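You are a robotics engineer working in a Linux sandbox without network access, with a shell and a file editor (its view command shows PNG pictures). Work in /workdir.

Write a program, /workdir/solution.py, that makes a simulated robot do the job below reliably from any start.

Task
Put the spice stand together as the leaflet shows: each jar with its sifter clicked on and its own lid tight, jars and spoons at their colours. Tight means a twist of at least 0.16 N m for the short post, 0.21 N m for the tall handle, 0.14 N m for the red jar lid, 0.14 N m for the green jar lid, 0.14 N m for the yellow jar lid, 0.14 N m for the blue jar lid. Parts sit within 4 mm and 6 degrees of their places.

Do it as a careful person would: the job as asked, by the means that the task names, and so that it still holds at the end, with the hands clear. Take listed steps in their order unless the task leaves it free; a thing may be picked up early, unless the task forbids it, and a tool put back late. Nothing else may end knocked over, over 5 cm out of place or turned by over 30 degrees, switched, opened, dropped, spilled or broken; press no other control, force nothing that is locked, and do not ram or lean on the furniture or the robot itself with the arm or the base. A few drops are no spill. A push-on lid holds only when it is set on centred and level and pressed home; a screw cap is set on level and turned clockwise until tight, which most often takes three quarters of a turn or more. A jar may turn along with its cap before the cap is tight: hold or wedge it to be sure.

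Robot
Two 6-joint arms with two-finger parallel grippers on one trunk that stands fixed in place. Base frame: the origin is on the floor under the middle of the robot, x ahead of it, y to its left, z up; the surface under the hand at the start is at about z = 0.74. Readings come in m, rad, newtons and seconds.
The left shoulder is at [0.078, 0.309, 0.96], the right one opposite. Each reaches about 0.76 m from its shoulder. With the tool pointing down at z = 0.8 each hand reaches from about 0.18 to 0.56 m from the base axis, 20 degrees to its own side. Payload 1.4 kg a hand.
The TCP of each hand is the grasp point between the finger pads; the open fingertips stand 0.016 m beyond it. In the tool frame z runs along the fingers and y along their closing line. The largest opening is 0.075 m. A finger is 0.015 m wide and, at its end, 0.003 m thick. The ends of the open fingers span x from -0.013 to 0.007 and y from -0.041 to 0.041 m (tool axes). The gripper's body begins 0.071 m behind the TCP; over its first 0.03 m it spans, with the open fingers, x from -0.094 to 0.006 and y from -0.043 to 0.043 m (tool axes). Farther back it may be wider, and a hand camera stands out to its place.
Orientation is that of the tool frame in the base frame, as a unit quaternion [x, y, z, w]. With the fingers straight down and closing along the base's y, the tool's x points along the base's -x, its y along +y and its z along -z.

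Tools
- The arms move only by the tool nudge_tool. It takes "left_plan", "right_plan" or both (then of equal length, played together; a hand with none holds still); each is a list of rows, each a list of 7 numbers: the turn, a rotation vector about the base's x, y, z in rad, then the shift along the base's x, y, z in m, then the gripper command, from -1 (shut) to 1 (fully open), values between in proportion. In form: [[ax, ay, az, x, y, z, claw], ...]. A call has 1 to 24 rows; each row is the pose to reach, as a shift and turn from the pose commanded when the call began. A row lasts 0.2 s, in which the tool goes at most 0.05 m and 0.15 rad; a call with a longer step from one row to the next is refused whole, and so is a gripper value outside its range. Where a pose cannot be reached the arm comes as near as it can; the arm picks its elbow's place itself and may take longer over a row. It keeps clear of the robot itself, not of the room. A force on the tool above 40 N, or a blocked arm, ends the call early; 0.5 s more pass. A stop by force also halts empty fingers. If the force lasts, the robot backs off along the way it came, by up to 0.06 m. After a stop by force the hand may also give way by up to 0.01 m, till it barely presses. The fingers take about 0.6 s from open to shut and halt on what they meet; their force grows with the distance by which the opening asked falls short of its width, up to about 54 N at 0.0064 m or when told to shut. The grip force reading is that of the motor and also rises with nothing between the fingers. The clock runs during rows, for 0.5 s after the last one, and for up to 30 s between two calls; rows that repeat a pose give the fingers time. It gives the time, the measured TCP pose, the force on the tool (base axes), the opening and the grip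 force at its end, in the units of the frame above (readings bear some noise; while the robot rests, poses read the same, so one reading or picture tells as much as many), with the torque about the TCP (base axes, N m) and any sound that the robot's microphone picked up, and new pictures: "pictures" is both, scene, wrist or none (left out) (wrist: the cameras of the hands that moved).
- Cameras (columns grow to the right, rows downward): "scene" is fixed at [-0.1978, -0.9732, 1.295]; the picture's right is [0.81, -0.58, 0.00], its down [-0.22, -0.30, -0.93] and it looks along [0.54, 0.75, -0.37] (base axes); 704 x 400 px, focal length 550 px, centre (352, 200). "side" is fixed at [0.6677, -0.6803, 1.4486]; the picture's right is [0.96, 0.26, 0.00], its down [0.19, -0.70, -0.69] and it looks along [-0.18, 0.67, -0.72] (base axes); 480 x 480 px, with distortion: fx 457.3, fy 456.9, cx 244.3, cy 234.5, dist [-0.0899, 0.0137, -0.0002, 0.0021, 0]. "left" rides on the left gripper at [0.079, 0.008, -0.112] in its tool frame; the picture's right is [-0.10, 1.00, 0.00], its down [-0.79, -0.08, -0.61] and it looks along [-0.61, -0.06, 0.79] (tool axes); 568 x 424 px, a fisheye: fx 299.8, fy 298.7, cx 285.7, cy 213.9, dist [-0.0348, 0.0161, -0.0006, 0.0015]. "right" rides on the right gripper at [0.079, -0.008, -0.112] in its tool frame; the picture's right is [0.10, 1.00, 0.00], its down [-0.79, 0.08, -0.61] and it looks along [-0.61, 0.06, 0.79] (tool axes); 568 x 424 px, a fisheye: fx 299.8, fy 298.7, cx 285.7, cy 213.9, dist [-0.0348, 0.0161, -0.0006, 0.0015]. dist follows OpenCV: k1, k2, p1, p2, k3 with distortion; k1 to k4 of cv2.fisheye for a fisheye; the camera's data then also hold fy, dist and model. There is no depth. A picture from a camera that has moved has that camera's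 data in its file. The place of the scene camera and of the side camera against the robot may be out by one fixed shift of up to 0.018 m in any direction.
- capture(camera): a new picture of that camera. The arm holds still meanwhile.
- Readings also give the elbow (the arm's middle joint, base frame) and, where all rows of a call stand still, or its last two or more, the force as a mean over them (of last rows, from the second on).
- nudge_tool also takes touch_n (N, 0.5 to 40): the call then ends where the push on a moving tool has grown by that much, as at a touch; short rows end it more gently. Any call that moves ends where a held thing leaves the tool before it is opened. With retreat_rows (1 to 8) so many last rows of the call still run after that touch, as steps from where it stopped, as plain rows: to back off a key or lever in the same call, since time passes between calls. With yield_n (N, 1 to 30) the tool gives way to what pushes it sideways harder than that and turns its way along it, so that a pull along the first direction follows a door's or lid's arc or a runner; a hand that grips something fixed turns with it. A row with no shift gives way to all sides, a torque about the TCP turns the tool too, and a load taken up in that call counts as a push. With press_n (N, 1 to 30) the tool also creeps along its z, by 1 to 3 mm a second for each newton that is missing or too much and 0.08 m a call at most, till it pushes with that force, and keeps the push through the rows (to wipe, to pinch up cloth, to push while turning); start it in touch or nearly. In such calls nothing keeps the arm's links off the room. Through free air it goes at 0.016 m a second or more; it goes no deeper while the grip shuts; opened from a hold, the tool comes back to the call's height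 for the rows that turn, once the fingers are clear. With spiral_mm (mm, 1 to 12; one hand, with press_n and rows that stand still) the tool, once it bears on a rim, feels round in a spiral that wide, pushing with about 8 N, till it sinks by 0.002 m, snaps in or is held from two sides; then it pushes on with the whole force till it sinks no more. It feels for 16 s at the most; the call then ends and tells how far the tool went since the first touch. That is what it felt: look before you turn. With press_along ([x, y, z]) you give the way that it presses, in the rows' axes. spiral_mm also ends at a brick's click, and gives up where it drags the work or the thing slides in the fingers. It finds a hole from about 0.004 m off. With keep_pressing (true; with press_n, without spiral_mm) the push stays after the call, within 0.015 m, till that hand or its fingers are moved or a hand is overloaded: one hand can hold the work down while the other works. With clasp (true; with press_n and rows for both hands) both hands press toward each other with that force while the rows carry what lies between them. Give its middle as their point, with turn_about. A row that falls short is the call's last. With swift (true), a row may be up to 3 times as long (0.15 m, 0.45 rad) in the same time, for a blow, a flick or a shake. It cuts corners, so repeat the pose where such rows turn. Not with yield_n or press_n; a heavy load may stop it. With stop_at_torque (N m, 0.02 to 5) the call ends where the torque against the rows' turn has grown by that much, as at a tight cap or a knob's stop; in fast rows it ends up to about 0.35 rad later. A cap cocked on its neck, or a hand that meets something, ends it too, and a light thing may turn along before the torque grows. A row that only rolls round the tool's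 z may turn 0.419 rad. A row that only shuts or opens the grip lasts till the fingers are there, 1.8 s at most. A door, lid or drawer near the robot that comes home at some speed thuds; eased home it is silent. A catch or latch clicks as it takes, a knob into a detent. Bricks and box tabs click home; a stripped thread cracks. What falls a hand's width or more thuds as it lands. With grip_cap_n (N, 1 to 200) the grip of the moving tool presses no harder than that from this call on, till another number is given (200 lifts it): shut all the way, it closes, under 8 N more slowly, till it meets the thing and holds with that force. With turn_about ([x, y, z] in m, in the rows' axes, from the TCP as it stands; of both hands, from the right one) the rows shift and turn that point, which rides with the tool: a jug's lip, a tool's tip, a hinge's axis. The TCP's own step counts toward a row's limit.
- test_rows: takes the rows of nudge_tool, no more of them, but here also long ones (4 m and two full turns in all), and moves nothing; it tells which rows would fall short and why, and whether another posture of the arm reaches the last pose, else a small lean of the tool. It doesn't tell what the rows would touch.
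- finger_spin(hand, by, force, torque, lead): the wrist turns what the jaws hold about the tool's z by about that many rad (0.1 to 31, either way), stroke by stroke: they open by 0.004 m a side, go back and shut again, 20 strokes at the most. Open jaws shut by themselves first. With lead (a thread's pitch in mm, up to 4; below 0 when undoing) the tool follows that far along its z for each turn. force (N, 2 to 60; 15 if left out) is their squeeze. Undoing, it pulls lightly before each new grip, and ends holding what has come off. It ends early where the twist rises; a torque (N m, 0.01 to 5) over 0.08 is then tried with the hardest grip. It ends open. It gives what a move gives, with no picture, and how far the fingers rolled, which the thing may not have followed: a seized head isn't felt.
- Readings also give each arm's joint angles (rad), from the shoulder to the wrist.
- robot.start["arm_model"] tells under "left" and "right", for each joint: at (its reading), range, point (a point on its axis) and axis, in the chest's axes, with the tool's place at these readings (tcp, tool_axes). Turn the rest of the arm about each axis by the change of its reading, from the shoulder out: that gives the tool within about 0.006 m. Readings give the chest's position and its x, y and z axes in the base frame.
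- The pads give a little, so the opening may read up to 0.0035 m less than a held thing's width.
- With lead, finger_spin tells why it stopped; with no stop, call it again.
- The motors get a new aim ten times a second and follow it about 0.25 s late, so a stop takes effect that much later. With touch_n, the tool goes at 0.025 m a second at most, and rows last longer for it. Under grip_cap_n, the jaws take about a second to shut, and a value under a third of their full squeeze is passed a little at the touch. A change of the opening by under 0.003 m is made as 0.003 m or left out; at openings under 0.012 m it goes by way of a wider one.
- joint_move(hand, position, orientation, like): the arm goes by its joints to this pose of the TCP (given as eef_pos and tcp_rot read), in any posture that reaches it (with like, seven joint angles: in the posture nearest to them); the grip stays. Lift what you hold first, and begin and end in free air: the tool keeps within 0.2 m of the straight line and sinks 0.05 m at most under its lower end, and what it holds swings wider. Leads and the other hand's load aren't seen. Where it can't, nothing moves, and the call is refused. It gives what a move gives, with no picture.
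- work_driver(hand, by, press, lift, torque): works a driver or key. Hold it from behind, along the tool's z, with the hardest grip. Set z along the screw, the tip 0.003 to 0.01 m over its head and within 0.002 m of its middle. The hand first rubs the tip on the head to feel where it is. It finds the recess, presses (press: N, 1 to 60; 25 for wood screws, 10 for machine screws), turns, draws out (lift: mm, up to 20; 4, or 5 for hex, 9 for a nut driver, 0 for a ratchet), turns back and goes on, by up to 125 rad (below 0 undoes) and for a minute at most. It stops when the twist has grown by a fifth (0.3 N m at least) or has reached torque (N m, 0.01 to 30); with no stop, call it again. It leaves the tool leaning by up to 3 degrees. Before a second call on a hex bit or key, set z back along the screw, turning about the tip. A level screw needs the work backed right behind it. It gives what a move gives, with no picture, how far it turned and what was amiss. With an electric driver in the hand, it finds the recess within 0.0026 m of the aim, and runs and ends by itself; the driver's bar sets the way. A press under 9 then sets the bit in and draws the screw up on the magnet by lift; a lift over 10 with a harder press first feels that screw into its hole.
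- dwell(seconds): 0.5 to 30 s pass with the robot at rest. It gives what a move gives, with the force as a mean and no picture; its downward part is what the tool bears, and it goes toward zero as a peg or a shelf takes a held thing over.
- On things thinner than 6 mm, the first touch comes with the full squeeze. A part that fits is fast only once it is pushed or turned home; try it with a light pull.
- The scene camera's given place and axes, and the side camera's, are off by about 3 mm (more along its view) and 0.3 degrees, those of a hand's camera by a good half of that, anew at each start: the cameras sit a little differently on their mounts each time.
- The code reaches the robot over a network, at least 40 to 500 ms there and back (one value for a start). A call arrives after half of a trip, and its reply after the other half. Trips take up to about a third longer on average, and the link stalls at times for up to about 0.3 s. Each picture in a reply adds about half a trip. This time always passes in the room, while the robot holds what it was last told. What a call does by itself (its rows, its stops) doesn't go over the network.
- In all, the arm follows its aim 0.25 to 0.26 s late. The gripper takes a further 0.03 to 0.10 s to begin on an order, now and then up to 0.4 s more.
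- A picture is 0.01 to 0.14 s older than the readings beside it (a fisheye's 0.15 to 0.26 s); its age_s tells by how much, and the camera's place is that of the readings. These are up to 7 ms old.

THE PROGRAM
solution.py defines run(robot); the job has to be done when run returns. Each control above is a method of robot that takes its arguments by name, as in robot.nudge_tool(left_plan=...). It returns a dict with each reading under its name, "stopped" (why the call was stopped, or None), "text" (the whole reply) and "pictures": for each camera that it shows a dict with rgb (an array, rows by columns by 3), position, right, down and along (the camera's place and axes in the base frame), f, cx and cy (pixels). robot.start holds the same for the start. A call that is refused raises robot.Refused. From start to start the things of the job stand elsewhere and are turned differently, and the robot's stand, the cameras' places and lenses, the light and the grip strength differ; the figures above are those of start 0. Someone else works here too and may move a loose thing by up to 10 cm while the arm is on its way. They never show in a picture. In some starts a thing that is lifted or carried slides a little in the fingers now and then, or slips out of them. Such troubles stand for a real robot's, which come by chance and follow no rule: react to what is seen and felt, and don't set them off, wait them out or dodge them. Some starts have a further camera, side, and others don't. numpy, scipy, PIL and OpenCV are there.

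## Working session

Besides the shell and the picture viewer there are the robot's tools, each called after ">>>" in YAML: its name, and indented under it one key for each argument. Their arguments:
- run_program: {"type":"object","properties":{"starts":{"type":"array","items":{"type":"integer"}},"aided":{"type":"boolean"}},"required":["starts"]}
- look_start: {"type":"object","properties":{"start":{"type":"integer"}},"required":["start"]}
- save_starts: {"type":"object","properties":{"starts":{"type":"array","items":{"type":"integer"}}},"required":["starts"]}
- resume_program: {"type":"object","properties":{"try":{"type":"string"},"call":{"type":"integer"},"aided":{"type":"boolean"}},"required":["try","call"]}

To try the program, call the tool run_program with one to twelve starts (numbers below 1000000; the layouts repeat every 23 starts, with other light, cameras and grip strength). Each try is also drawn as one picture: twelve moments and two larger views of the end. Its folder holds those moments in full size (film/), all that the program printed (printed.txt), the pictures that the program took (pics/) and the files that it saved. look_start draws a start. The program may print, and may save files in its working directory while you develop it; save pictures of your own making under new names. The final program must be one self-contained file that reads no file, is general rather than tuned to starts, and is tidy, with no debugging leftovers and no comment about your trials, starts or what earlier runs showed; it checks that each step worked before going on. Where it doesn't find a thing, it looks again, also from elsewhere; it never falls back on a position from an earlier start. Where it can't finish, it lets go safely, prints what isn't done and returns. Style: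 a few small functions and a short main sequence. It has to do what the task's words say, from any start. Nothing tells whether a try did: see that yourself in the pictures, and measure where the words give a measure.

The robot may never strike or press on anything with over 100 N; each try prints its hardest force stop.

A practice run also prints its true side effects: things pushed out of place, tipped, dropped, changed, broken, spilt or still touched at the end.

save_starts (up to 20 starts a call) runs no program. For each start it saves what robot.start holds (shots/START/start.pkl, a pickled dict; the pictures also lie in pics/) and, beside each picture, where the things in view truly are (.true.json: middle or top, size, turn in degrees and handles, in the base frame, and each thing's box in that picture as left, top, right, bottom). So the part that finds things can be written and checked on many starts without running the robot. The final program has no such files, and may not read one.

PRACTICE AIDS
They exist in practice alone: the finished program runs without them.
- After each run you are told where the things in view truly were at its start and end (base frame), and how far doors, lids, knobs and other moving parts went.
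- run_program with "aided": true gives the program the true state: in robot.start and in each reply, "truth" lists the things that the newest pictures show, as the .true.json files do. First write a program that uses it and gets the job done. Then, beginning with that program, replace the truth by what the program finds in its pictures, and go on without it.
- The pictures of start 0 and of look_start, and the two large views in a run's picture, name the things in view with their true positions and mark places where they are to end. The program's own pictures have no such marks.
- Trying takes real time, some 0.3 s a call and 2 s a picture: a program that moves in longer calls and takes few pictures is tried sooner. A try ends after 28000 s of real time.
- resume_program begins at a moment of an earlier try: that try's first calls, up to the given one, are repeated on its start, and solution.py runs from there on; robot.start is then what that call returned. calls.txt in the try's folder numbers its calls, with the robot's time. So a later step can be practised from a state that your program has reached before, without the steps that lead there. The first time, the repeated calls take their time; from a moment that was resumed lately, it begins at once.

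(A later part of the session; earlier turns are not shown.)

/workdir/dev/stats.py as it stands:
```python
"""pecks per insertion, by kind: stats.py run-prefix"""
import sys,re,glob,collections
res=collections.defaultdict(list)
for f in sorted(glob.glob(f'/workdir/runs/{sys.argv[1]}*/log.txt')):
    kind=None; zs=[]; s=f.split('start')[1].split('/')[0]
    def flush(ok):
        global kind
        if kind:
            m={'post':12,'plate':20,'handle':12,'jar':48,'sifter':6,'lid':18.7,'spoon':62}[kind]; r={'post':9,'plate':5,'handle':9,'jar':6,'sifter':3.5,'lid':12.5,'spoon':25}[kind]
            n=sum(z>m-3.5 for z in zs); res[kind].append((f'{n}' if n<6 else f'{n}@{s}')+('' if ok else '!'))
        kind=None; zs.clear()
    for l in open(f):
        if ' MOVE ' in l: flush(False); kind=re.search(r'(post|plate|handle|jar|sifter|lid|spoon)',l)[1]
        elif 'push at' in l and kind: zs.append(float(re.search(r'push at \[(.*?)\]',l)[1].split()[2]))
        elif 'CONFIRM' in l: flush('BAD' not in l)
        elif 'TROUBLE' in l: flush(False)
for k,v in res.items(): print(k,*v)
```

>>> run_program:
  starts: [69,72,74,75,77,78,79,85,86,88,89,91]

```text
start 69: the program ran to its end; ended at 3467 s after 1481 calls; force stops 0; side effects: none; picture: runs/041_start69/film.png
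truly, at the start (base frame, m): spice stand base middle [0.499, -0.066, 0.754], turned -89.0 degrees; holder plate middle [0.664, 0.133, 0.763], turned -87.0 degrees; paprika spice jar middle [0.364, -0.202, 0.785], turned 170.0 degrees; red measuring spoon middle [0.369, 0.142, 0.746], turned -170.0 degrees; sage spice jar middle [0.476, -0.197, 0.785], turned -96.0 degrees; green measuring spoon middle [0.432, 0.171, 0.746], turned -176.0 degrees; mustard spice jar middle [0.598, -0.253, 0.785], turned -66.0 degrees; yellow measuring spoon middle [0.493, 0.155, 0.745], turned 179.0 degrees; allspice spice jar middle [0.63, -0.095, 0.785], turned -21.0 degrees; blue measuring spoon middle [0.54, 0.166, 0.745], turned 168.0 degrees; short post middle [0.728, -0.205, 0.753], turned -90.0 degrees; tall handle middle [0.718, -0.025, 0.753], turned 13.0 degrees; white sifter middle [0.372, 0.044, 0.744], turned -84.0 degrees; red jar lid middle [0.588, -0.339, 0.75], turned -97.0 degrees; white sifter middle [0.45, 0.058, 0.744], turned 82.0 degrees; green jar lid middle [0.696, -0.314, 0.75], turned -90.0 degrees
truly, at the end (base frame, m): spice stand base middle [0.451, -0.074, 0.754], turned -89.0 degrees; holder plate middle [0.451, -0.074, 0.807], turned -140.0 degrees; paprika spice jar middle [0.446, -0.124, 0.801], turned 133.0 degrees; red measuring spoon middle [0.4, -0.112, 0.812], turned 10.0 degrees; sage spice jar middle [0.501, -0.077, 0.801], turned -100.0 degrees; green measuring spoon middle [0.496, -0.123, 0.809], turned -21.0 degrees; mustard spice jar middle [0.456, -0.023, 0.801], turned 68.0 degrees; yellow measuring spoon middle [0.503, -0.031, 0.806], turned -152.0 degrees; allspice spice jar middle [0.401, -0.068, 0.801], turned -45.0 degrees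; blue measuring spoon middle [0.408, -0.022, 0.804], turned 173.0 degrees; short post middle [0.451, -0.074, 0.786], turned 72.0 degrees; tall handle middle [0.451, -0.074, 0.853], turned -35.0 degrees; white sifter middle [0.401, -0.068, 0.845], turned -153.0 degrees; red jar lid middle [0.446, -0.124, 0.842], turned 152.0 degrees; white sifter middle [0.456, -0.023, 0.845], turned 116.0 degrees; green jar lid middle [0.501, -0.077, 0.842], turned 41.0 degrees
[340 853s] TROUBLE the right arm was stopped
[1481 3467s] END real 3813 cpu 173 pics 525 moves 3000 MB 270

start 72: the program ran to its end; ended at 3256 s after 1586 calls; force stops 0; side effects: none; picture: runs/041_start72/film.png
truly, at the start (base frame, m): spice stand base middle [0.458, -0.016, 0.754], turned 177.0 degrees; holder plate middle [0.68, 0.173, 0.763], turned -93.0 degrees; paprika spice jar middle [0.394, -0.177, 0.785], turned -97.0 degrees; red measuring spoon middle [0.374, 0.199, 0.746], turned 175.0 degrees; sage spice jar middle [0.541, -0.203, 0.785], turned -83.0 degrees; green measuring spoon middle [0.437, 0.211, 0.746], turned -180.0 degrees; mustard spice jar middle [0.609, -0.112, 0.785], turned -9.0 degrees; yellow measuring spoon middle [0.486, 0.191, 0.745], turned 171.0 degrees; allspice spice jar middle [0.71, -0.112, 0.785], turned -97.0 degrees; blue measuring spoon middle [0.547, 0.22, 0.745], turned -172.0 degrees; short post middle [0.64, -0.014, 0.753], turned -180.0 degrees; tall handle middle [0.682, 0.042, 0.753], turned -98.0 degrees; white sifter middle [0.38, 0.105, 0.744], turned 90.0 degrees; red jar lid middle [0.595, -0.275, 0.75], turned 17.0 degrees; white sifter middle [0.444, 0.105, 0.744], turned 90.0 degrees; green jar lid middle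 [0.73, -0.252, 0.75], turned -89.0 degrees
truly, at the end (base frame, m): spice stand base middle [0.416, -0.039, 0.754], turned 180.0 degrees; holder plate middle [0.415, -0.038, 0.807], turned -155.0 degrees; paprika spice jar middle [0.396, -0.085, 0.801], turned -165.0 degrees; red measuring spoon middle [0.357, -0.07, 0.812], turned -147.0 degrees; sage spice jar middle [0.461, -0.055, 0.801], turned 41.0 degrees; green measuring spoon middle [0.445, -0.097, 0.809], turned -26.0 degrees; mustard spice jar middle [0.434, 0.008, 0.801], turned -84.0 degrees; yellow measuring spoon middle [0.475, -0.011, 0.806], turned 166.0 degrees; allspice spice jar middle [0.368, -0.019, 0.801], turned -112.0 degrees; blue measuring spoon middle [0.387, 0.023, 0.804], turned 172.0 degrees; short post middle [0.416, -0.039, 0.786], turned -57.0 degrees; tall handle middle [0.416, -0.039, 0.853], turned -159.0 degrees; white sifter middle [0.396, -0.085, 0.845], turned 98.0 degrees; red jar lid middle [0.396, -0.085, 0.842], turned -174.0 degrees; white sifter middle [0.368, -0.019, 0.845], turned 60.0 degrees; green jar lid middle [0.461, -0.055, 0.842], turned 0.0 degrees
[280 632s] TROUBLE something has been moved
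[549 1166s] TROUBLE something has been moved
[719 1503s] TROUBLE something has been moved
[1586 3256s] END real 3712 cpu 162 pics 560 moves 2882 MB 254

start 74: the program ran to its end; ended at 3213 s after 1524 calls; force stops 0; side effects: none; picture: runs/041_start74/film.png
truly, at the start (base frame, m): spice stand base middle [0.451, -0.004, 0.754], turned -42.0 degrees; holder plate middle [0.414, 0.244, 0.763], turned -45.0 degrees; paprika spice jar middle [0.385, -0.132, 0.785], turned 7.0 degrees; red measuring spoon middle [0.233, 0.015, 0.746], turned -147.0 degrees; sage spice jar middle [0.496, -0.14, 0.785], turned -49.0 degrees; green measuring spoon middle [0.231, 0.104, 0.746], turned -135.0 degrees; mustard spice jar middle [0.556, -0.089, 0.785], turned -20.0 degrees; yellow measuring spoon middle [0.265, 0.147, 0.745], turned -130.0 degrees; allspice spice jar middle [0.637, -0.003, 0.785], turned -143.0 degrees; blue measuring spoon middle [0.317, 0.171, 0.745], turned -135.0 degrees; short post middle [0.576, 0.144, 0.753], turned -50.0 degrees; tall handle middle [0.436, -0.207, 0.753], turned 171.0 degrees; white sifter middle [0.292, -0.074, 0.744], turned 105.0 degrees; red jar lid middle [0.647, -0.147, 0.75], turned 137.0 degrees; white sifter middle [0.31, 0.035, 0.744], turned 135.0 degrees; green jar lid middle [0.683, -0.058, 0.75], turned 107.0 degrees
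truly, at the end (base frame, m): spice stand base middle [0.416, 0.024, 0.754], turned -41.0 degrees; holder plate middle [0.415, 0.025, 0.807], turned -33.0 degrees; paprika spice jar middle [0.465, 0.034, 0.801], turned -109.0 degrees; red measuring spoon middle [0.471, -0.007, 0.812], turned 14.0 degrees; sage spice jar middle [0.405, 0.074, 0.801], turned -101.0 degrees; green measuring spoon middle [0.451, 0.078, 0.809], turned 173.0 degrees; mustard spice jar middle [0.365, 0.014, 0.801], turned -99.0 degrees; yellow measuring spoon middle [0.359, 0.06, 0.806], turned -149.0 degrees; allspice spice jar middle [0.425, -0.023, 0.801], turned -102.0 degrees; blue measuring spoon middle [0.379, -0.033, 0.804], turned 13.0 degrees; short post middle [0.416, 0.024, 0.786], turned 140.0 degrees; tall handle middle [0.416, 0.024, 0.853], turned -179.0 degrees; white sifter middle [0.465, 0.034, 0.845], turned 114.0 degrees; red jar lid middle [0.465, 0.034, 0.842], turned -83.0 degrees; white sifter middle [0.405, 0.074, 0.845], turned 65.0 degrees; green jar lid middle [0.405, 0.074, 0.842], turned -141.0 degrees
[1524 3213s] END real 3825 cpu 186 pics 531 moves 2989 MB 304

start 75: the program ran to its end; ended at 2959 s after 1580 calls; force stops 0; side effects: none; picture: runs/041_start75/film.png
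truly, at the start (base frame, m): spice stand base middle [0.486, -0.017, 0.754], turned -92.0 degrees; holder plate middle [0.69, 0.157, 0.763], turned -91.0 degrees; paprika spice jar middle [0.398, -0.204, 0.785], turned 97.0 degrees; red measuring spoon middle [0.377, 0.192, 0.746], turned -172.0 degrees; sage spice jar middle [0.466, -0.167, 0.785], turned -101.0 degrees; green measuring spoon middle [0.437, 0.211, 0.746], turned -180.0 degrees; mustard spice jar middle [0.544, -0.171, 0.785], turned -61.0 degrees; yellow measuring spoon middle [0.493, 0.22, 0.745], turned 178.0 degrees; allspice spice jar middle [0.717, -0.217, 0.785], turned -170.0 degrees; blue measuring spoon middle [0.57, 0.217, 0.745], turned -178.0 degrees; short post middle [0.622, -0.054, 0.753], turned 39.0 degrees; tall handle middle [0.725, -0.121, 0.753], turned -89.0 degrees; white sifter middle [0.355, -0.002, 0.744], turned -116.0 degrees; red jar lid middle [0.541, -0.271, 0.75], turned 141.0 degrees; white sifter middle [0.446, 0.109, 0.744], turned 91.0 degrees; green jar lid middle [0.626, -0.285, 0.75], turned -73.0 degrees
truly, at the end (base frame, m): spice stand base middle [0.423, 0.016, 0.754], turned -103.0 degrees; holder plate middle [0.424, 0.016, 0.807], turned -121.0 degrees; paprika spice jar middle [0.434, -0.033, 0.801], turned -178.0 degrees; red measuring spoon middle [0.39, -0.037, 0.812], turned -15.0 degrees; sage spice jar middle [0.473, 0.027, 0.801], turned 142.0 degrees; green measuring spoon middle [0.48, -0.016, 0.809], turned 19.0 degrees; mustard spice jar middle [0.413, 0.066, 0.801], turned -111.0 degrees; yellow measuring spoon middle [0.46, 0.073, 0.806], turned -140.0 degrees; allspice spice jar middle [0.374, 0.005, 0.801], turned -175.0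 degrees; blue measuring spoon middle [0.366, 0.052, 0.804], turned 164.0 degrees; short post middle [0.423, 0.016, 0.786], turned -112.0 degrees; tall handle middle [0.423, 0.016, 0.853], turned 101.0 degrees; white sifter middle [0.434, -0.033, 0.845], turned 151.0 degrees; red jar lid middle [0.434, -0.033, 0.842], turned 45.0 degrees; white sifter middle [0.374, 0.005, 0.845], turned -10.0 degrees; green jar lid middle [0.473, 0.027, 0.842], turned 94.0 degrees
[1580 2959s] END real 3351 cpu 177 pics 466 moves 2590 MB 257

start 77: the program ran to its end; ended at 3645 s after 1857 calls; force stops 0; side effects: none; picture: runs/041_start77/film.png
truly, at the start (base frame, m): spice stand base middle [0.455, -0.075, 0.754], turned -90.0 degrees; holder plate middle [0.604, 0.124, 0.763], turned -93.0 degrees; paprika spice jar middle [0.33, -0.174, 0.785], turned 176.0 degrees; red measuring spoon middle [0.327, 0.164, 0.746], turned -172.0 degrees; sage spice jar middle [0.41, -0.212, 0.785], turned 175.0 degrees; green measuring spoon middle [0.387, 0.16, 0.746], turned 180.0 degrees; mustard spice jar middle [0.479, -0.206, 0.785], turned -97.0 degrees; yellow measuring spoon middle [0.435, 0.166, 0.745], turned -177.0 degrees; allspice spice jar middle [0.637, -0.148, 0.785], turned -77.0 degrees; blue measuring spoon middle [0.488, 0.168, 0.745], turned -179.0 degrees; short post middle [0.654, -0.055, 0.753], turned 97.0 degrees; tall handle middle [0.732, -0.295, 0.753], turned -94.0 degrees; white sifter middle [0.322, -0.022, 0.744], turned 119.0 degrees; red jar lid middle [0.512, -0.324, 0.75], turned 80.0 degrees; white sifter middle [0.383, 0.044, 0.744], turned 76.0 degrees; green jar lid middle [0.556, -0.224, 0.75], turned 83.0 degrees
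truly, at the end (base frame, m): spice stand base middle [0.455, -0.074, 0.754], turned -91.0 degrees; holder plate middle [0.455, -0.074, 0.807], turned -125.0 degrees; paprika spice jar middle [0.462, -0.124, 0.801], turned 162.0 degrees; red measuring spoon middle [0.417, -0.125, 0.812], turned -7.0 degrees; sage spice jar middle [0.503, -0.065, 0.801], turned 155.0 degrees; green measuring spoon middle [0.511, -0.111, 0.809], turned -28.0 degrees; mustard spice jar middle [0.447, -0.024, 0.801], turned 73.0 degrees; yellow measuring spoon middle [0.494, -0.02, 0.806], turned -165.0 degrees; allspice spice jar middle [0.404, -0.082, 0.802], turned 43.0 degrees; blue measuring spoon middle [0.399, -0.035, 0.804], turned -178.0 degrees; short post middle [0.455, -0.074, 0.786], turned 108.0 degrees; tall handle middle [0.455, -0.074, 0.853], turned -57.0 degrees; white sifter middle [0.404, -0.082, 0.845], turned -44.0 degrees; red jar lid middle [0.462, -0.124, 0.842], turned -85.0 degrees; white sifter middle [0.462, -0.124, 0.845], turned 47.0 degrees; green jar lid middle [0.503, -0.065, 0.842], turned -132.0 degrees
[170 394s] TROUBLE the post does not enter its seat
[507 1107s] TROUBLE the handle does not sit in its place
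[586 1270s] TROUBLE the fingers missed the handle
[654 1420s] TROUBLE the fingers missed the handle
[1857 3645s] END real 4054 cpu 219 pics 592 moves 3151 MB 253

start 78: the program ran to its end; ended at 3655 s after 1811 calls; force stops 0; side effects: none; picture: runs/041_start78/film.png
truly, at the start (base frame, m): spice stand base middle [0.472, -0.079, 0.754], turned 87.0 degrees; holder plate middle [0.615, 0.13, 0.763], turned -90.0 degrees; paprika spice jar middle [0.321, -0.254, 0.785], turned -111.0 degrees; red measuring spoon middle [0.33, 0.157, 0.746], turned -180.0 degrees; sage spice jar middle [0.319, -0.179, 0.785], turned -107.0 degrees; green measuring spoon middle [0.389, 0.151, 0.746], turned -172.0 degrees; mustard spice jar middle [0.42, -0.241, 0.785], turned -57.0 degrees; yellow measuring spoon middle [0.438, 0.163, 0.745], turned 180.0 degrees; allspice spice jar middle [0.643, -0.191, 0.785], turned -51.0 degrees; blue measuring spoon middle [0.483, 0.139, 0.745], turned -176.0 degrees; short post middle [0.627, -0.086, 0.753], turned 45.0 degrees; tall handle middle [0.668, -0.283, 0.753], turned -73.0 degrees; white sifter middle [0.34, -0.032, 0.744], turned -11.0 degrees; red jar lid middle [0.502, -0.284, 0.75], turned 102.0 degrees; white sifter middle [0.326, 0.059, 0.744], turned 102.0 degrees; green jar lid middle [0.577, -0.288, 0.75], turned 149.0 degrees
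truly, at the end (base frame, m): spice stand base middle [0.45, -0.092, 0.754], turned 87.0 degrees; holder plate middle [0.45, -0.091, 0.807], turned -135.0 degrees; paprika spice jar middle [0.45, -0.142, 0.801], turned -169.0 degrees; red measuring spoon middle [0.401, -0.134, 0.812], turned 18.0 degrees; sage spice jar middle [0.499, -0.09, 0.801], turned -57.0 degrees; green measuring spoon middle [0.497, -0.136, 0.809], turned -3.0 degrees; mustard spice jar middle [0.45, -0.04, 0.801], turned -11.0 degrees; yellow measuring spoon middle [0.496, -0.044, 0.806], turned 152.0 degrees; allspice spice jar middle [0.399, -0.091, 0.801], turned -85.0 degrees; blue measuring spoon middle [0.403, -0.043, 0.804], turned -167.0 degrees; short post middle [0.45, -0.092, 0.786], turned 128.0 degrees; tall handle middle [0.45, -0.092, 0.853], turned 87.0 degrees; white sifter middle [0.399, -0.091, 0.845], turned -8.0 degrees; red jar lid middle [0.45, -0.142, 0.842], turned 163.0 degrees; white sifter middle [0.499, -0.09, 0.845], turned 70.0 degrees; green jar lid middle [0.499, -0.09, 0.842], turned -70.0 degrees
[144 339s] TROUBLE something has been moved
[473 1031s] TROUBLE the fingers missed the handle
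[533 1160s] TROUBLE the fingers missed the handle
[624 1346s] TROUBLE the fingers missed the handle
[1811 3655s] END real 4055 cpu 217 pics 612 moves 3119 MB 259

start 79: the program ran to its end; ended at 3630 s after 1741 calls; force stops 0; side effects: none; picture: runs/041_start79/film.png
truly, at the start (base frame, m): spice stand base middle [0.505, -0.025, 0.754], turned -90.0 degrees; holder plate middle [0.678, 0.175, 0.763], turned -93.0 degrees; paprika spice jar middle [0.394, -0.17, 0.785], turned -128.0 degrees; red measuring spoon middle [0.364, 0.197, 0.746], turned -177.0 degrees; sage spice jar middle [0.473, -0.214, 0.785], turned -80.0 degrees; green measuring spoon middle [0.43, 0.218, 0.746], turned 167.0 degrees; mustard spice jar middle [0.545, -0.159, 0.785], turned -81.0 degrees; yellow measuring spoon middle [0.488, 0.213, 0.745], turned 180.0 degrees; allspice spice jar middle [0.633, -0.161, 0.785], turned -178.0 degrees; blue measuring spoon middle [0.551, 0.22, 0.745], turned 180.0 degrees; short post middle [0.685, -0.044, 0.753], turned -143.0 degrees; tall handle middle [0.625, -0.012, 0.753], turned -18.0 degrees; white sifter middle [0.372, 0.038, 0.744], turned 176.0 degrees; red jar lid middle [0.54, -0.231, 0.75], turned 84.0 degrees; white sifter middle [0.426, 0.115, 0.744], turned 96.0 degrees; green jar lid middle [0.641, -0.258, 0.75], turned 29.0 degrees
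truly, at the end (base frame, m): spice stand base middle [0.447, -0.062, 0.754], turned -91.0 degrees; holder plate middle [0.448, -0.063, 0.807], turned -130.0 degrees; paprika spice jar middle [0.452, -0.112, 0.801], turned -145.0 degrees; red measuring spoon middle [0.406, -0.109, 0.812], turned -10.0 degrees; sage spice jar middle [0.496, -0.059, 0.801], turned -66.0 degrees; green measuring spoon middle [0.5, -0.104, 0.809], turned -10.0 degrees; mustard spice jar middle [0.445, -0.013, 0.801], turned -172.0 degrees; yellow measuring spoon middle [0.492, -0.012, 0.806], turned -163.0 degrees; allspice spice jar middle [0.397, -0.066, 0.801], turned -17.0 degrees; blue measuring spoon middle [0.397, -0.02, 0.804], turned -177.0 degrees; short post middle [0.447, -0.062, 0.786], turned 139.0 degrees; tall handle middle [0.447, -0.062, 0.853], turned 95.0 degrees; white sifter middle [0.397, -0.066, 0.845], turned 17.0 degrees; red jar lid middle [0.452, -0.112, 0.842], turned 112.0 degrees; white sifter middle [0.452, -0.112, 0.845], turned -1.0 degrees; green jar lid middle [0.496, -0.059, 0.842], turned 177.0 degrees
[845 1762s] TROUBLE the right arm was stopped
[1066 2303s] TROUBLE the blue lid does not enter its seat
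[1741 3630s] END real 4296 cpu 165 pics 530 moves 3498 MB 276

start 85: the program ran to its end; ended at 3378 s after 1847 calls; force stops 0; side effects: none; picture: runs/041_start85/film.png
truly, at the start (base frame, m): spice stand base middle [0.352, 0.018, 0.754], turned -90.0 degrees; holder plate middle [0.466, 0.216, 0.763], turned -89.0 degrees; paprika spice jar middle [0.253, -0.139, 0.785], turned 15.0 degrees; red measuring spoon middle [0.227, 0.267, 0.746], turned 170.0 degrees; sage spice jar middle [0.318, -0.128, 0.785], turned -90.0 degrees; green measuring spoon middle [0.291, 0.25, 0.746], turned 176.0 degrees; mustard spice jar middle [0.458, -0.144, 0.785], turned -90.0 degrees; yellow measuring spoon middle [0.343, 0.27, 0.745], turned 178.0 degrees; allspice spice jar middle [0.583, -0.21, 0.785], turned 127.0 degrees; blue measuring spoon middle [0.418, 0.249, 0.745], turned -172.0 degrees; short post middle [0.498, 0.001, 0.753], turned -161.0 degrees; tall handle middle [0.547, -0.107, 0.753], turned -95.0 degrees; white sifter middle [0.225, 0.038, 0.744], turned 134.0 degrees; red jar lid middle [0.385, -0.177, 0.75], turned 104.0 degrees; white sifter middle [0.279, 0.139, 0.744], turned 165.0 degrees; green jar lid middle [0.461, -0.225, 0.75], turned 99.0 degrees
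truly, at the end (base frame, m): spice stand base middle [0.353, 0.024, 0.754], turned -102.0 degrees; holder plate middle [0.354, 0.024, 0.807], turned 144.0 degrees; paprika spice jar middle [0.304, 0.017, 0.801], turned 154.0 degrees; red measuring spoon middle [0.3, 0.059, 0.812], turned 175.0 degrees; sage spice jar middle [0.361, -0.024, 0.801], turned -168.0 degrees; green measuring spoon middle [0.315, -0.028, 0.809], turned 3.0 degrees; mustard spice jar middle [0.402, 0.033, 0.801], turned 105.0 degrees; yellow measuring spoon middle [0.409, -0.014, 0.806], turned 0.0 degrees; allspice spice jar middle [0.347, 0.073, 0.801], turned -116.0 degrees; blue measuring spoon middle [0.393, 0.079, 0.804], turned -166.0 degrees; short post middle [0.353, 0.024, 0.786], turned -139.0 degrees; tall handle middle [0.353, 0.024, 0.853], turned -150.0 degrees; white sifter middle [0.304, 0.017, 0.845], turned 72.0 degrees; red jar lid middle [0.304, 0.017, 0.842], turned 116.0 degrees; white sifter middle [0.347, 0.073, 0.845], turned -140.0 degrees; green jar lid middle [0.361, -0.024, 0.842], turned -171.0 degrees
[98 241s] TROUBLE the right arm was stopped
[144 338s] TROUBLE the left arm was stopped
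[689 1367s] TROUBLE the right arm was stopped
[704 1398s] TROUBLE something has been moved
[1847 3378s] END real 3991 cpu 217 pics 502 moves 3150 MB 260

start 86: the program ran to its end; ended at 3249 s after 1596 calls; force stops 0; side effects: none; picture: runs/041_start86/film.png
truly, at the start (base frame, m): spice stand base middle [0.386, -0.095, 0.754], turned -4.0 degrees; holder plate middle [0.605, 0.106, 0.763], turned -84.0 degrees; paprika spice jar middle [0.341, -0.229, 0.785], turned -17.0 degrees; red measuring spoon middle [0.323, 0.153, 0.746], turned -168.0 degrees; sage spice jar middle [0.439, -0.23, 0.785], turned -68.0 degrees; green measuring spoon middle [0.388, 0.157, 0.746], turned 178.0 degrees; mustard spice jar middle [0.519, -0.214, 0.785], turned -99.0 degrees; yellow measuring spoon middle [0.438, 0.158, 0.745], turned 178.0 degrees; allspice spice jar middle [0.644, -0.266, 0.785], turned -134.0 degrees; blue measuring spoon middle [0.48, 0.165, 0.745], turned 177.0 degrees; short post middle [0.598, -0.053, 0.753], turned -95.0 degrees; tall handle middle [0.634, -0.151, 0.753], turned 19.0 degrees; white sifter middle [0.319, 0.036, 0.744], turned 90.0 degrees; red jar lid middle [0.522, -0.282, 0.75], turned 90.0 degrees; white sifter middle [0.401, 0.062, 0.744], turned 89.0 degrees; green jar lid middle [0.567, -0.348, 0.75], turned 168.0 degrees
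truly, at the end (base frame, m): spice stand base middle [0.383, -0.095, 0.754], turned -8.0 degrees; holder plate middle [0.382, -0.094, 0.807], turned -116.0 degrees; paprika spice jar middle [0.398, -0.141, 0.801], turned 22.0 degrees; red measuring spoon middle [0.354, -0.15, 0.812], turned -10.0 degrees; sage spice jar middle [0.428, -0.078, 0.801], turned -86.0 degrees; green measuring spoon middle [0.443, -0.121, 0.809], turned -12.0 degrees; mustard spice jar middle [0.367, -0.047, 0.801], turned -133.0 degrees; yellow measuring spoon middle [0.412, -0.035, 0.806], turned -153.0 degrees; allspice spice jar middle [0.334, -0.11, 0.801], turned -108.0 degrees; blue measuring spoon middle [0.322, -0.064, 0.804], turned -170.0 degrees; short post middle [0.383, -0.095, 0.786], turned 140.0 degrees; tall handle middle [0.383, -0.095, 0.853], turned 76.0 degrees; white sifter middle [0.334, -0.11, 0.845], turned 178.0 degrees; red jar lid middle [0.398, -0.141, 0.842], turned 91.0 degrees; white sifter middle [0.398, -0.141, 0.845], turned 28.0 degrees; green jar lid middle [0.428, -0.078, 0.842], turned -30.0 degrees
[1248 2533s] TROUBLE the red lid does not go down tight
[1596 3249s] END real 4033 cpu 147 pics 461 moves 3317 MB 240

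start 88: the program ran to its end; ended at 3315 s after 1688 calls; force stops 0; side effects: none; picture: runs/041_start88/film.png
truly, at the start (base frame, m): spice stand base middle [0.445, -0.014, 0.754], turned -45.0 degrees; holder plate middle [0.41, 0.237, 0.763], turned -50.0 degrees; paprika spice jar middle [0.443, -0.225, 0.785], turned -43.0 degrees; red measuring spoon middle [0.217, 0.022, 0.746], turned -147.0 degrees; sage spice jar middle [0.482, -0.167, 0.785], turned -63.0 degrees; green measuring spoon middle [0.246, 0.095, 0.746], turned -136.0 degrees; mustard spice jar middle [0.568, -0.104, 0.785], turned -32.0 degrees; yellow measuring spoon middle [0.265, 0.142, 0.745], turned -135.0 degrees; allspice spice jar middle [0.665, -0.063, 0.785], turned -59.0 degrees; blue measuring spoon middle [0.302, 0.176, 0.745], turned -141.0 degrees; short post middle [0.615, 0.003, 0.753], turned -5.0 degrees; tall handle middle [0.571, 0.123, 0.753], turned -40.0 degrees; white sifter middle [0.327, -0.068, 0.744], turned -131.0 degrees; red jar lid middle [0.658, -0.174, 0.75], turned 81.0 degrees; white sifter middle [0.319, 0.034, 0.744], turned 137.0 degrees; green jar lid middle [0.749, -0.029, 0.75], turned -24.0 degrees
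truly, at the end (base frame, m): spice stand base middle [0.425, -0.04, 0.754], turned -52.0 degrees; holder plate middle [0.426, -0.04, 0.807], turned -160.0 degrees; paprika spice jar middle [0.404, -0.086, 0.801], turned -135.0 degrees; red measuring spoon middle [0.367, -0.065, 0.812], turned -131.0 degrees; sage spice jar middle [0.471, -0.061, 0.801], turned -85.0 degrees; green measuring spoon middle [0.45, -0.101, 0.809], turned -33.0 degrees; mustard spice jar middle [0.449, 0.004, 0.801], turned 4.0 degrees; yellow measuring spoon middle [0.489, -0.018, 0.806], turned -175.0 degrees; allspice spice jar middle [0.381, -0.018, 0.801], turned 8.0 degrees; blue measuring spoon middle [0.403, 0.023, 0.804], turned -162.0 degrees; short post middle [0.425, -0.04, 0.786], turned 169.0 degrees; tall handle middle [0.425, -0.04, 0.853], turned 177.0 degrees; white sifter middle [0.404, -0.086, 0.845], turned -153.0 degrees; red jar lid middle [0.404, -0.086, 0.842], turned -103.0 degrees; white sifter middle [0.449, 0.004, 0.845], turned 102.0 degrees; green jar lid middle [0.471, -0.061, 0.842], turned -149.0 degrees
[1688 3315s] END real 3905 cpu 218 pics 540 moves 3032 MB 259

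start 89: the program ran to its end; ended at 3298 s after 1496 calls; force stops 0; side effects: none; picture: runs/041_start89/film.png
truly, at the start (base frame, m): spice stand base middle [0.464, -0.031, 0.754], turned 88.0 degrees; holder plate middle [0.665, 0.18, 0.763], turned -90.0 degrees; paprika spice jar middle [0.389, -0.179, 0.785], turned -29.0 degrees; red measuring spoon middle [0.368, 0.218, 0.746], turned 171.0 degrees; sage spice jar middle [0.46, -0.192, 0.785], turned -88.0 degrees; green measuring spoon middle [0.44, 0.2, 0.746], turned -177.0 degrees; mustard spice jar middle [0.649, -0.087, 0.785], turned -4.0 degrees; yellow measuring spoon middle [0.493, 0.209, 0.745], turned 178.0 degrees; allspice spice jar middle [0.734, -0.185, 0.785], turned 14.0 degrees; blue measuring spoon middle [0.549, 0.213, 0.745], turned -171.0 degrees; short post middle [0.75, -0.017, 0.753], turned -19.0 degrees; tall handle middle [0.634, 0.019, 0.753], turned -96.0 degrees; white sifter middle [0.378, 0.095, 0.744], turned -8.0 degrees; red jar lid middle [0.613, -0.164, 0.75], turned 105.0 degrees; white sifter middle [0.446, 0.109, 0.744], turned 91.0 degrees; green jar lid middle [0.573, -0.299, 0.75], turned -73.0 degrees
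truly, at the end (base frame, m): spice stand base middle [0.429, -0.048, 0.754], turned 82.0 degrees; holder plate middle [0.428, -0.047, 0.807], turned -72.0 degrees; paprika spice jar middle [0.471, -0.069, 0.801], turned -50.0 degrees; red measuring spoon middle [0.447, -0.106, 0.812], turned 8.0 degrees; sage spice jar middle [0.452, -0.003, 0.801], turned -41.0 degrees; green measuring spoon middle [0.491, -0.029, 0.809], turned 148.0 degrees; mustard spice jar middle [0.384, -0.023, 0.801], turned 45.0 degrees; yellow measuring spoon middle [0.408, 0.016, 0.806], turned -141.0 degrees; allspice spice jar middle [0.404, -0.092, 0.801], turned -14.0 degrees; blue measuring spoon middle [0.365, -0.068, 0.804], turned -73.0 degrees; short post middle [0.429, -0.048, 0.786], turned 25.0 degrees; tall handle middle [0.429, -0.048, 0.853], turned 26.0 degrees; white sifter middle [0.384, -0.023, 0.845], turned -93.0 degrees; red jar lid middle [0.471, -0.069, 0.842], turned -141.0 degrees; white sifter middle [0.404, -0.092, 0.845], turned 82.0 degrees; green jar lid middle [0.452, -0.003, 0.842], turned 139.0 degrees
[1289 2843s] TROUBLE the left hand does not get where it should
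[1496 3298s] END real 3640 cpu 189 pics 547 moves 2786 MB 264

start 91: the program ran to its end; ended at 2939 s after 1473 calls; force stops 0; side effects: none; picture: runs/041_start91/film.png
truly, at the start (base frame, m): spice stand base middle [0.375, -0.095, 0.754], turned -93.0 degrees; holder plate middle [0.507, 0.104, 0.763], turned -90.0 degrees; paprika spice jar middle [0.212, -0.213, 0.785], turned -95.0 degrees; red measuring spoon middle [0.217, 0.148, 0.746], turned 176.0 degrees; sage spice jar middle [0.311, -0.237, 0.785], turned 127.0 degrees; green measuring spoon middle [0.274, 0.172, 0.746], turned 176.0 degrees; mustard spice jar middle [0.427, -0.233, 0.785], turned -91.0 degrees; yellow measuring spoon middle [0.338, 0.17, 0.745], turned 180.0 degrees; allspice spice jar middle [0.627, -0.26, 0.785], turned 142.0 degrees; blue measuring spoon middle [0.381, 0.137, 0.745], turned 177.0 degrees; short post middle [0.236, 0.044, 0.753], turned -91.0 degrees; tall handle middle [0.551, -0.352, 0.753], turned -21.0 degrees; white sifter middle [0.236, -0.101, 0.744], turned -105.0 degrees; red jar lid middle [0.511, -0.224, 0.75], turned 113.0 degrees; white sifter middle [0.297, 0.07, 0.744], turned 21.0 degrees; green jar lid middle [0.408, -0.321, 0.75], turned 84.0 degrees
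truly, at the end (base frame, m): spice stand base middle [0.373, -0.095, 0.754], turned -95.0 degrees; holder plate middle [0.373, -0.094, 0.807], turned -133.0 degrees; paprika spice jar middle [0.376, -0.145, 0.801], turned 37.0 degrees; red measuring spoon middle [0.326, -0.139, 0.812], turned 17.0 degrees; sage spice jar middle [0.423, -0.093, 0.801], turned 144.0 degrees; green measuring spoon middle [0.422, -0.137, 0.809], turned 1.0 degrees; mustard spice jar middle [0.37, -0.045, 0.801], turned 179.0 degrees; yellow measuring spoon middle [0.418, -0.047, 0.806], turned 166.0 degrees; allspice spice jar middle [0.322, -0.097, 0.801], turned 94.0 degrees; blue measuring spoon middle [0.324, -0.049, 0.804], turned -173.0 degrees; short post middle [0.373, -0.095, 0.786], turned 146.0 degrees; tall handle middle [0.373, -0.095, 0.853], turned 56.0 degrees; white sifter middle [0.37, -0.045, 0.845], turned 151.0 degrees; red jar lid middle [0.376, -0.145, 0.842], turned 34.0 degrees; white sifter middle [0.322, -0.097, 0.845], turned 130.0 degrees; green jar lid middle [0.423, -0.093, 0.842], turned -109.0 degrees
[1473 2939s] END real 3738 cpu 153 pics 500 moves 2977 MB 276
```

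```bash
cd /workdir; python3 - <<'E'
import cv2,glob,numpy as np
im=cv2.imread('/workdir/runs/041_start69/film.png'); print(im.shape)
E
ls runs/041_start69/film; python3 dev/stats.py 041; grep -c "GAVE" runs/041*/log.txt | tr '\n' ' '
```

```text
(1000, 1280, 3)
00_0s.png
01_58s.png
02_177s.png
03_286s.png
04_553s.png
05_863s.png
06_1190s.png
07_1465s.png
08_2004s.png
09_2466s.png
10_3194s.png
11_3467s.png
post 0 0 2 5 41@77! 4 0! 19@78 3 0! 0 1 20@88 0 6@91
plate 0 0 1 1 1 1 0 1 0 0 0 0
handle 0! 0 0! 0 0 0 24@77! 2 0! 0! 1 0 0 0 0 3 0
jar 0 0 0 0 0 0! 0 0 0 0 0 0 0 0 0 0 0 0 1 0 0 1 0 0 0 0 0 0 0 0 0! 0! 0 0 0 0 0 0 0 0 0 0 0 0 1 0 0 0 0 0 0
sifter 0 0 0 0 0! 4 0 1 0 0 1 2 2 1 0 1 0 1 0 0 0 0 1 0 0 0 0 0 0 3 0 0 0 0 0 1 5 2 0 2 0 0 0 0 0 0 0 1 0
lid 2 1 2 5 2 2 1 3 1 5 3 35@74 2 0 0 0 1 17@77 1 2 59@78 2 2 1 2 65@79! 0 0 0 3 0 5 0 11@86 4 2 0 0 0 3 16@88 0 0 1 1 16@91 0 1 0
spoon 1 3 5 1 2 1 1 2 0 0 2 2 1 3 1 1 0 1 1 1 1 1 1 1 2 0 1 1 1 1 1 1 1 25@86 2 20@86 1 1 1 5 0! 1 2 1 1 4 1 1 1
runs/041_start69/log.txt:0 runs/041_start72/log.txt:0 runs/041_start74/log.txt:0 runs/041_start75/log.txt:0 runs/041_start77/log.txt:0 runs/041_start78/log.txt:0 runs/041_start79/log.txt:0 runs/041_start85/log.txt:0 runs/041_start86/log.txt:0 runs/041_start88/log.txt:0 runs/041_start89/log.txt:0 runs/041_start91/log.txt:0 
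```

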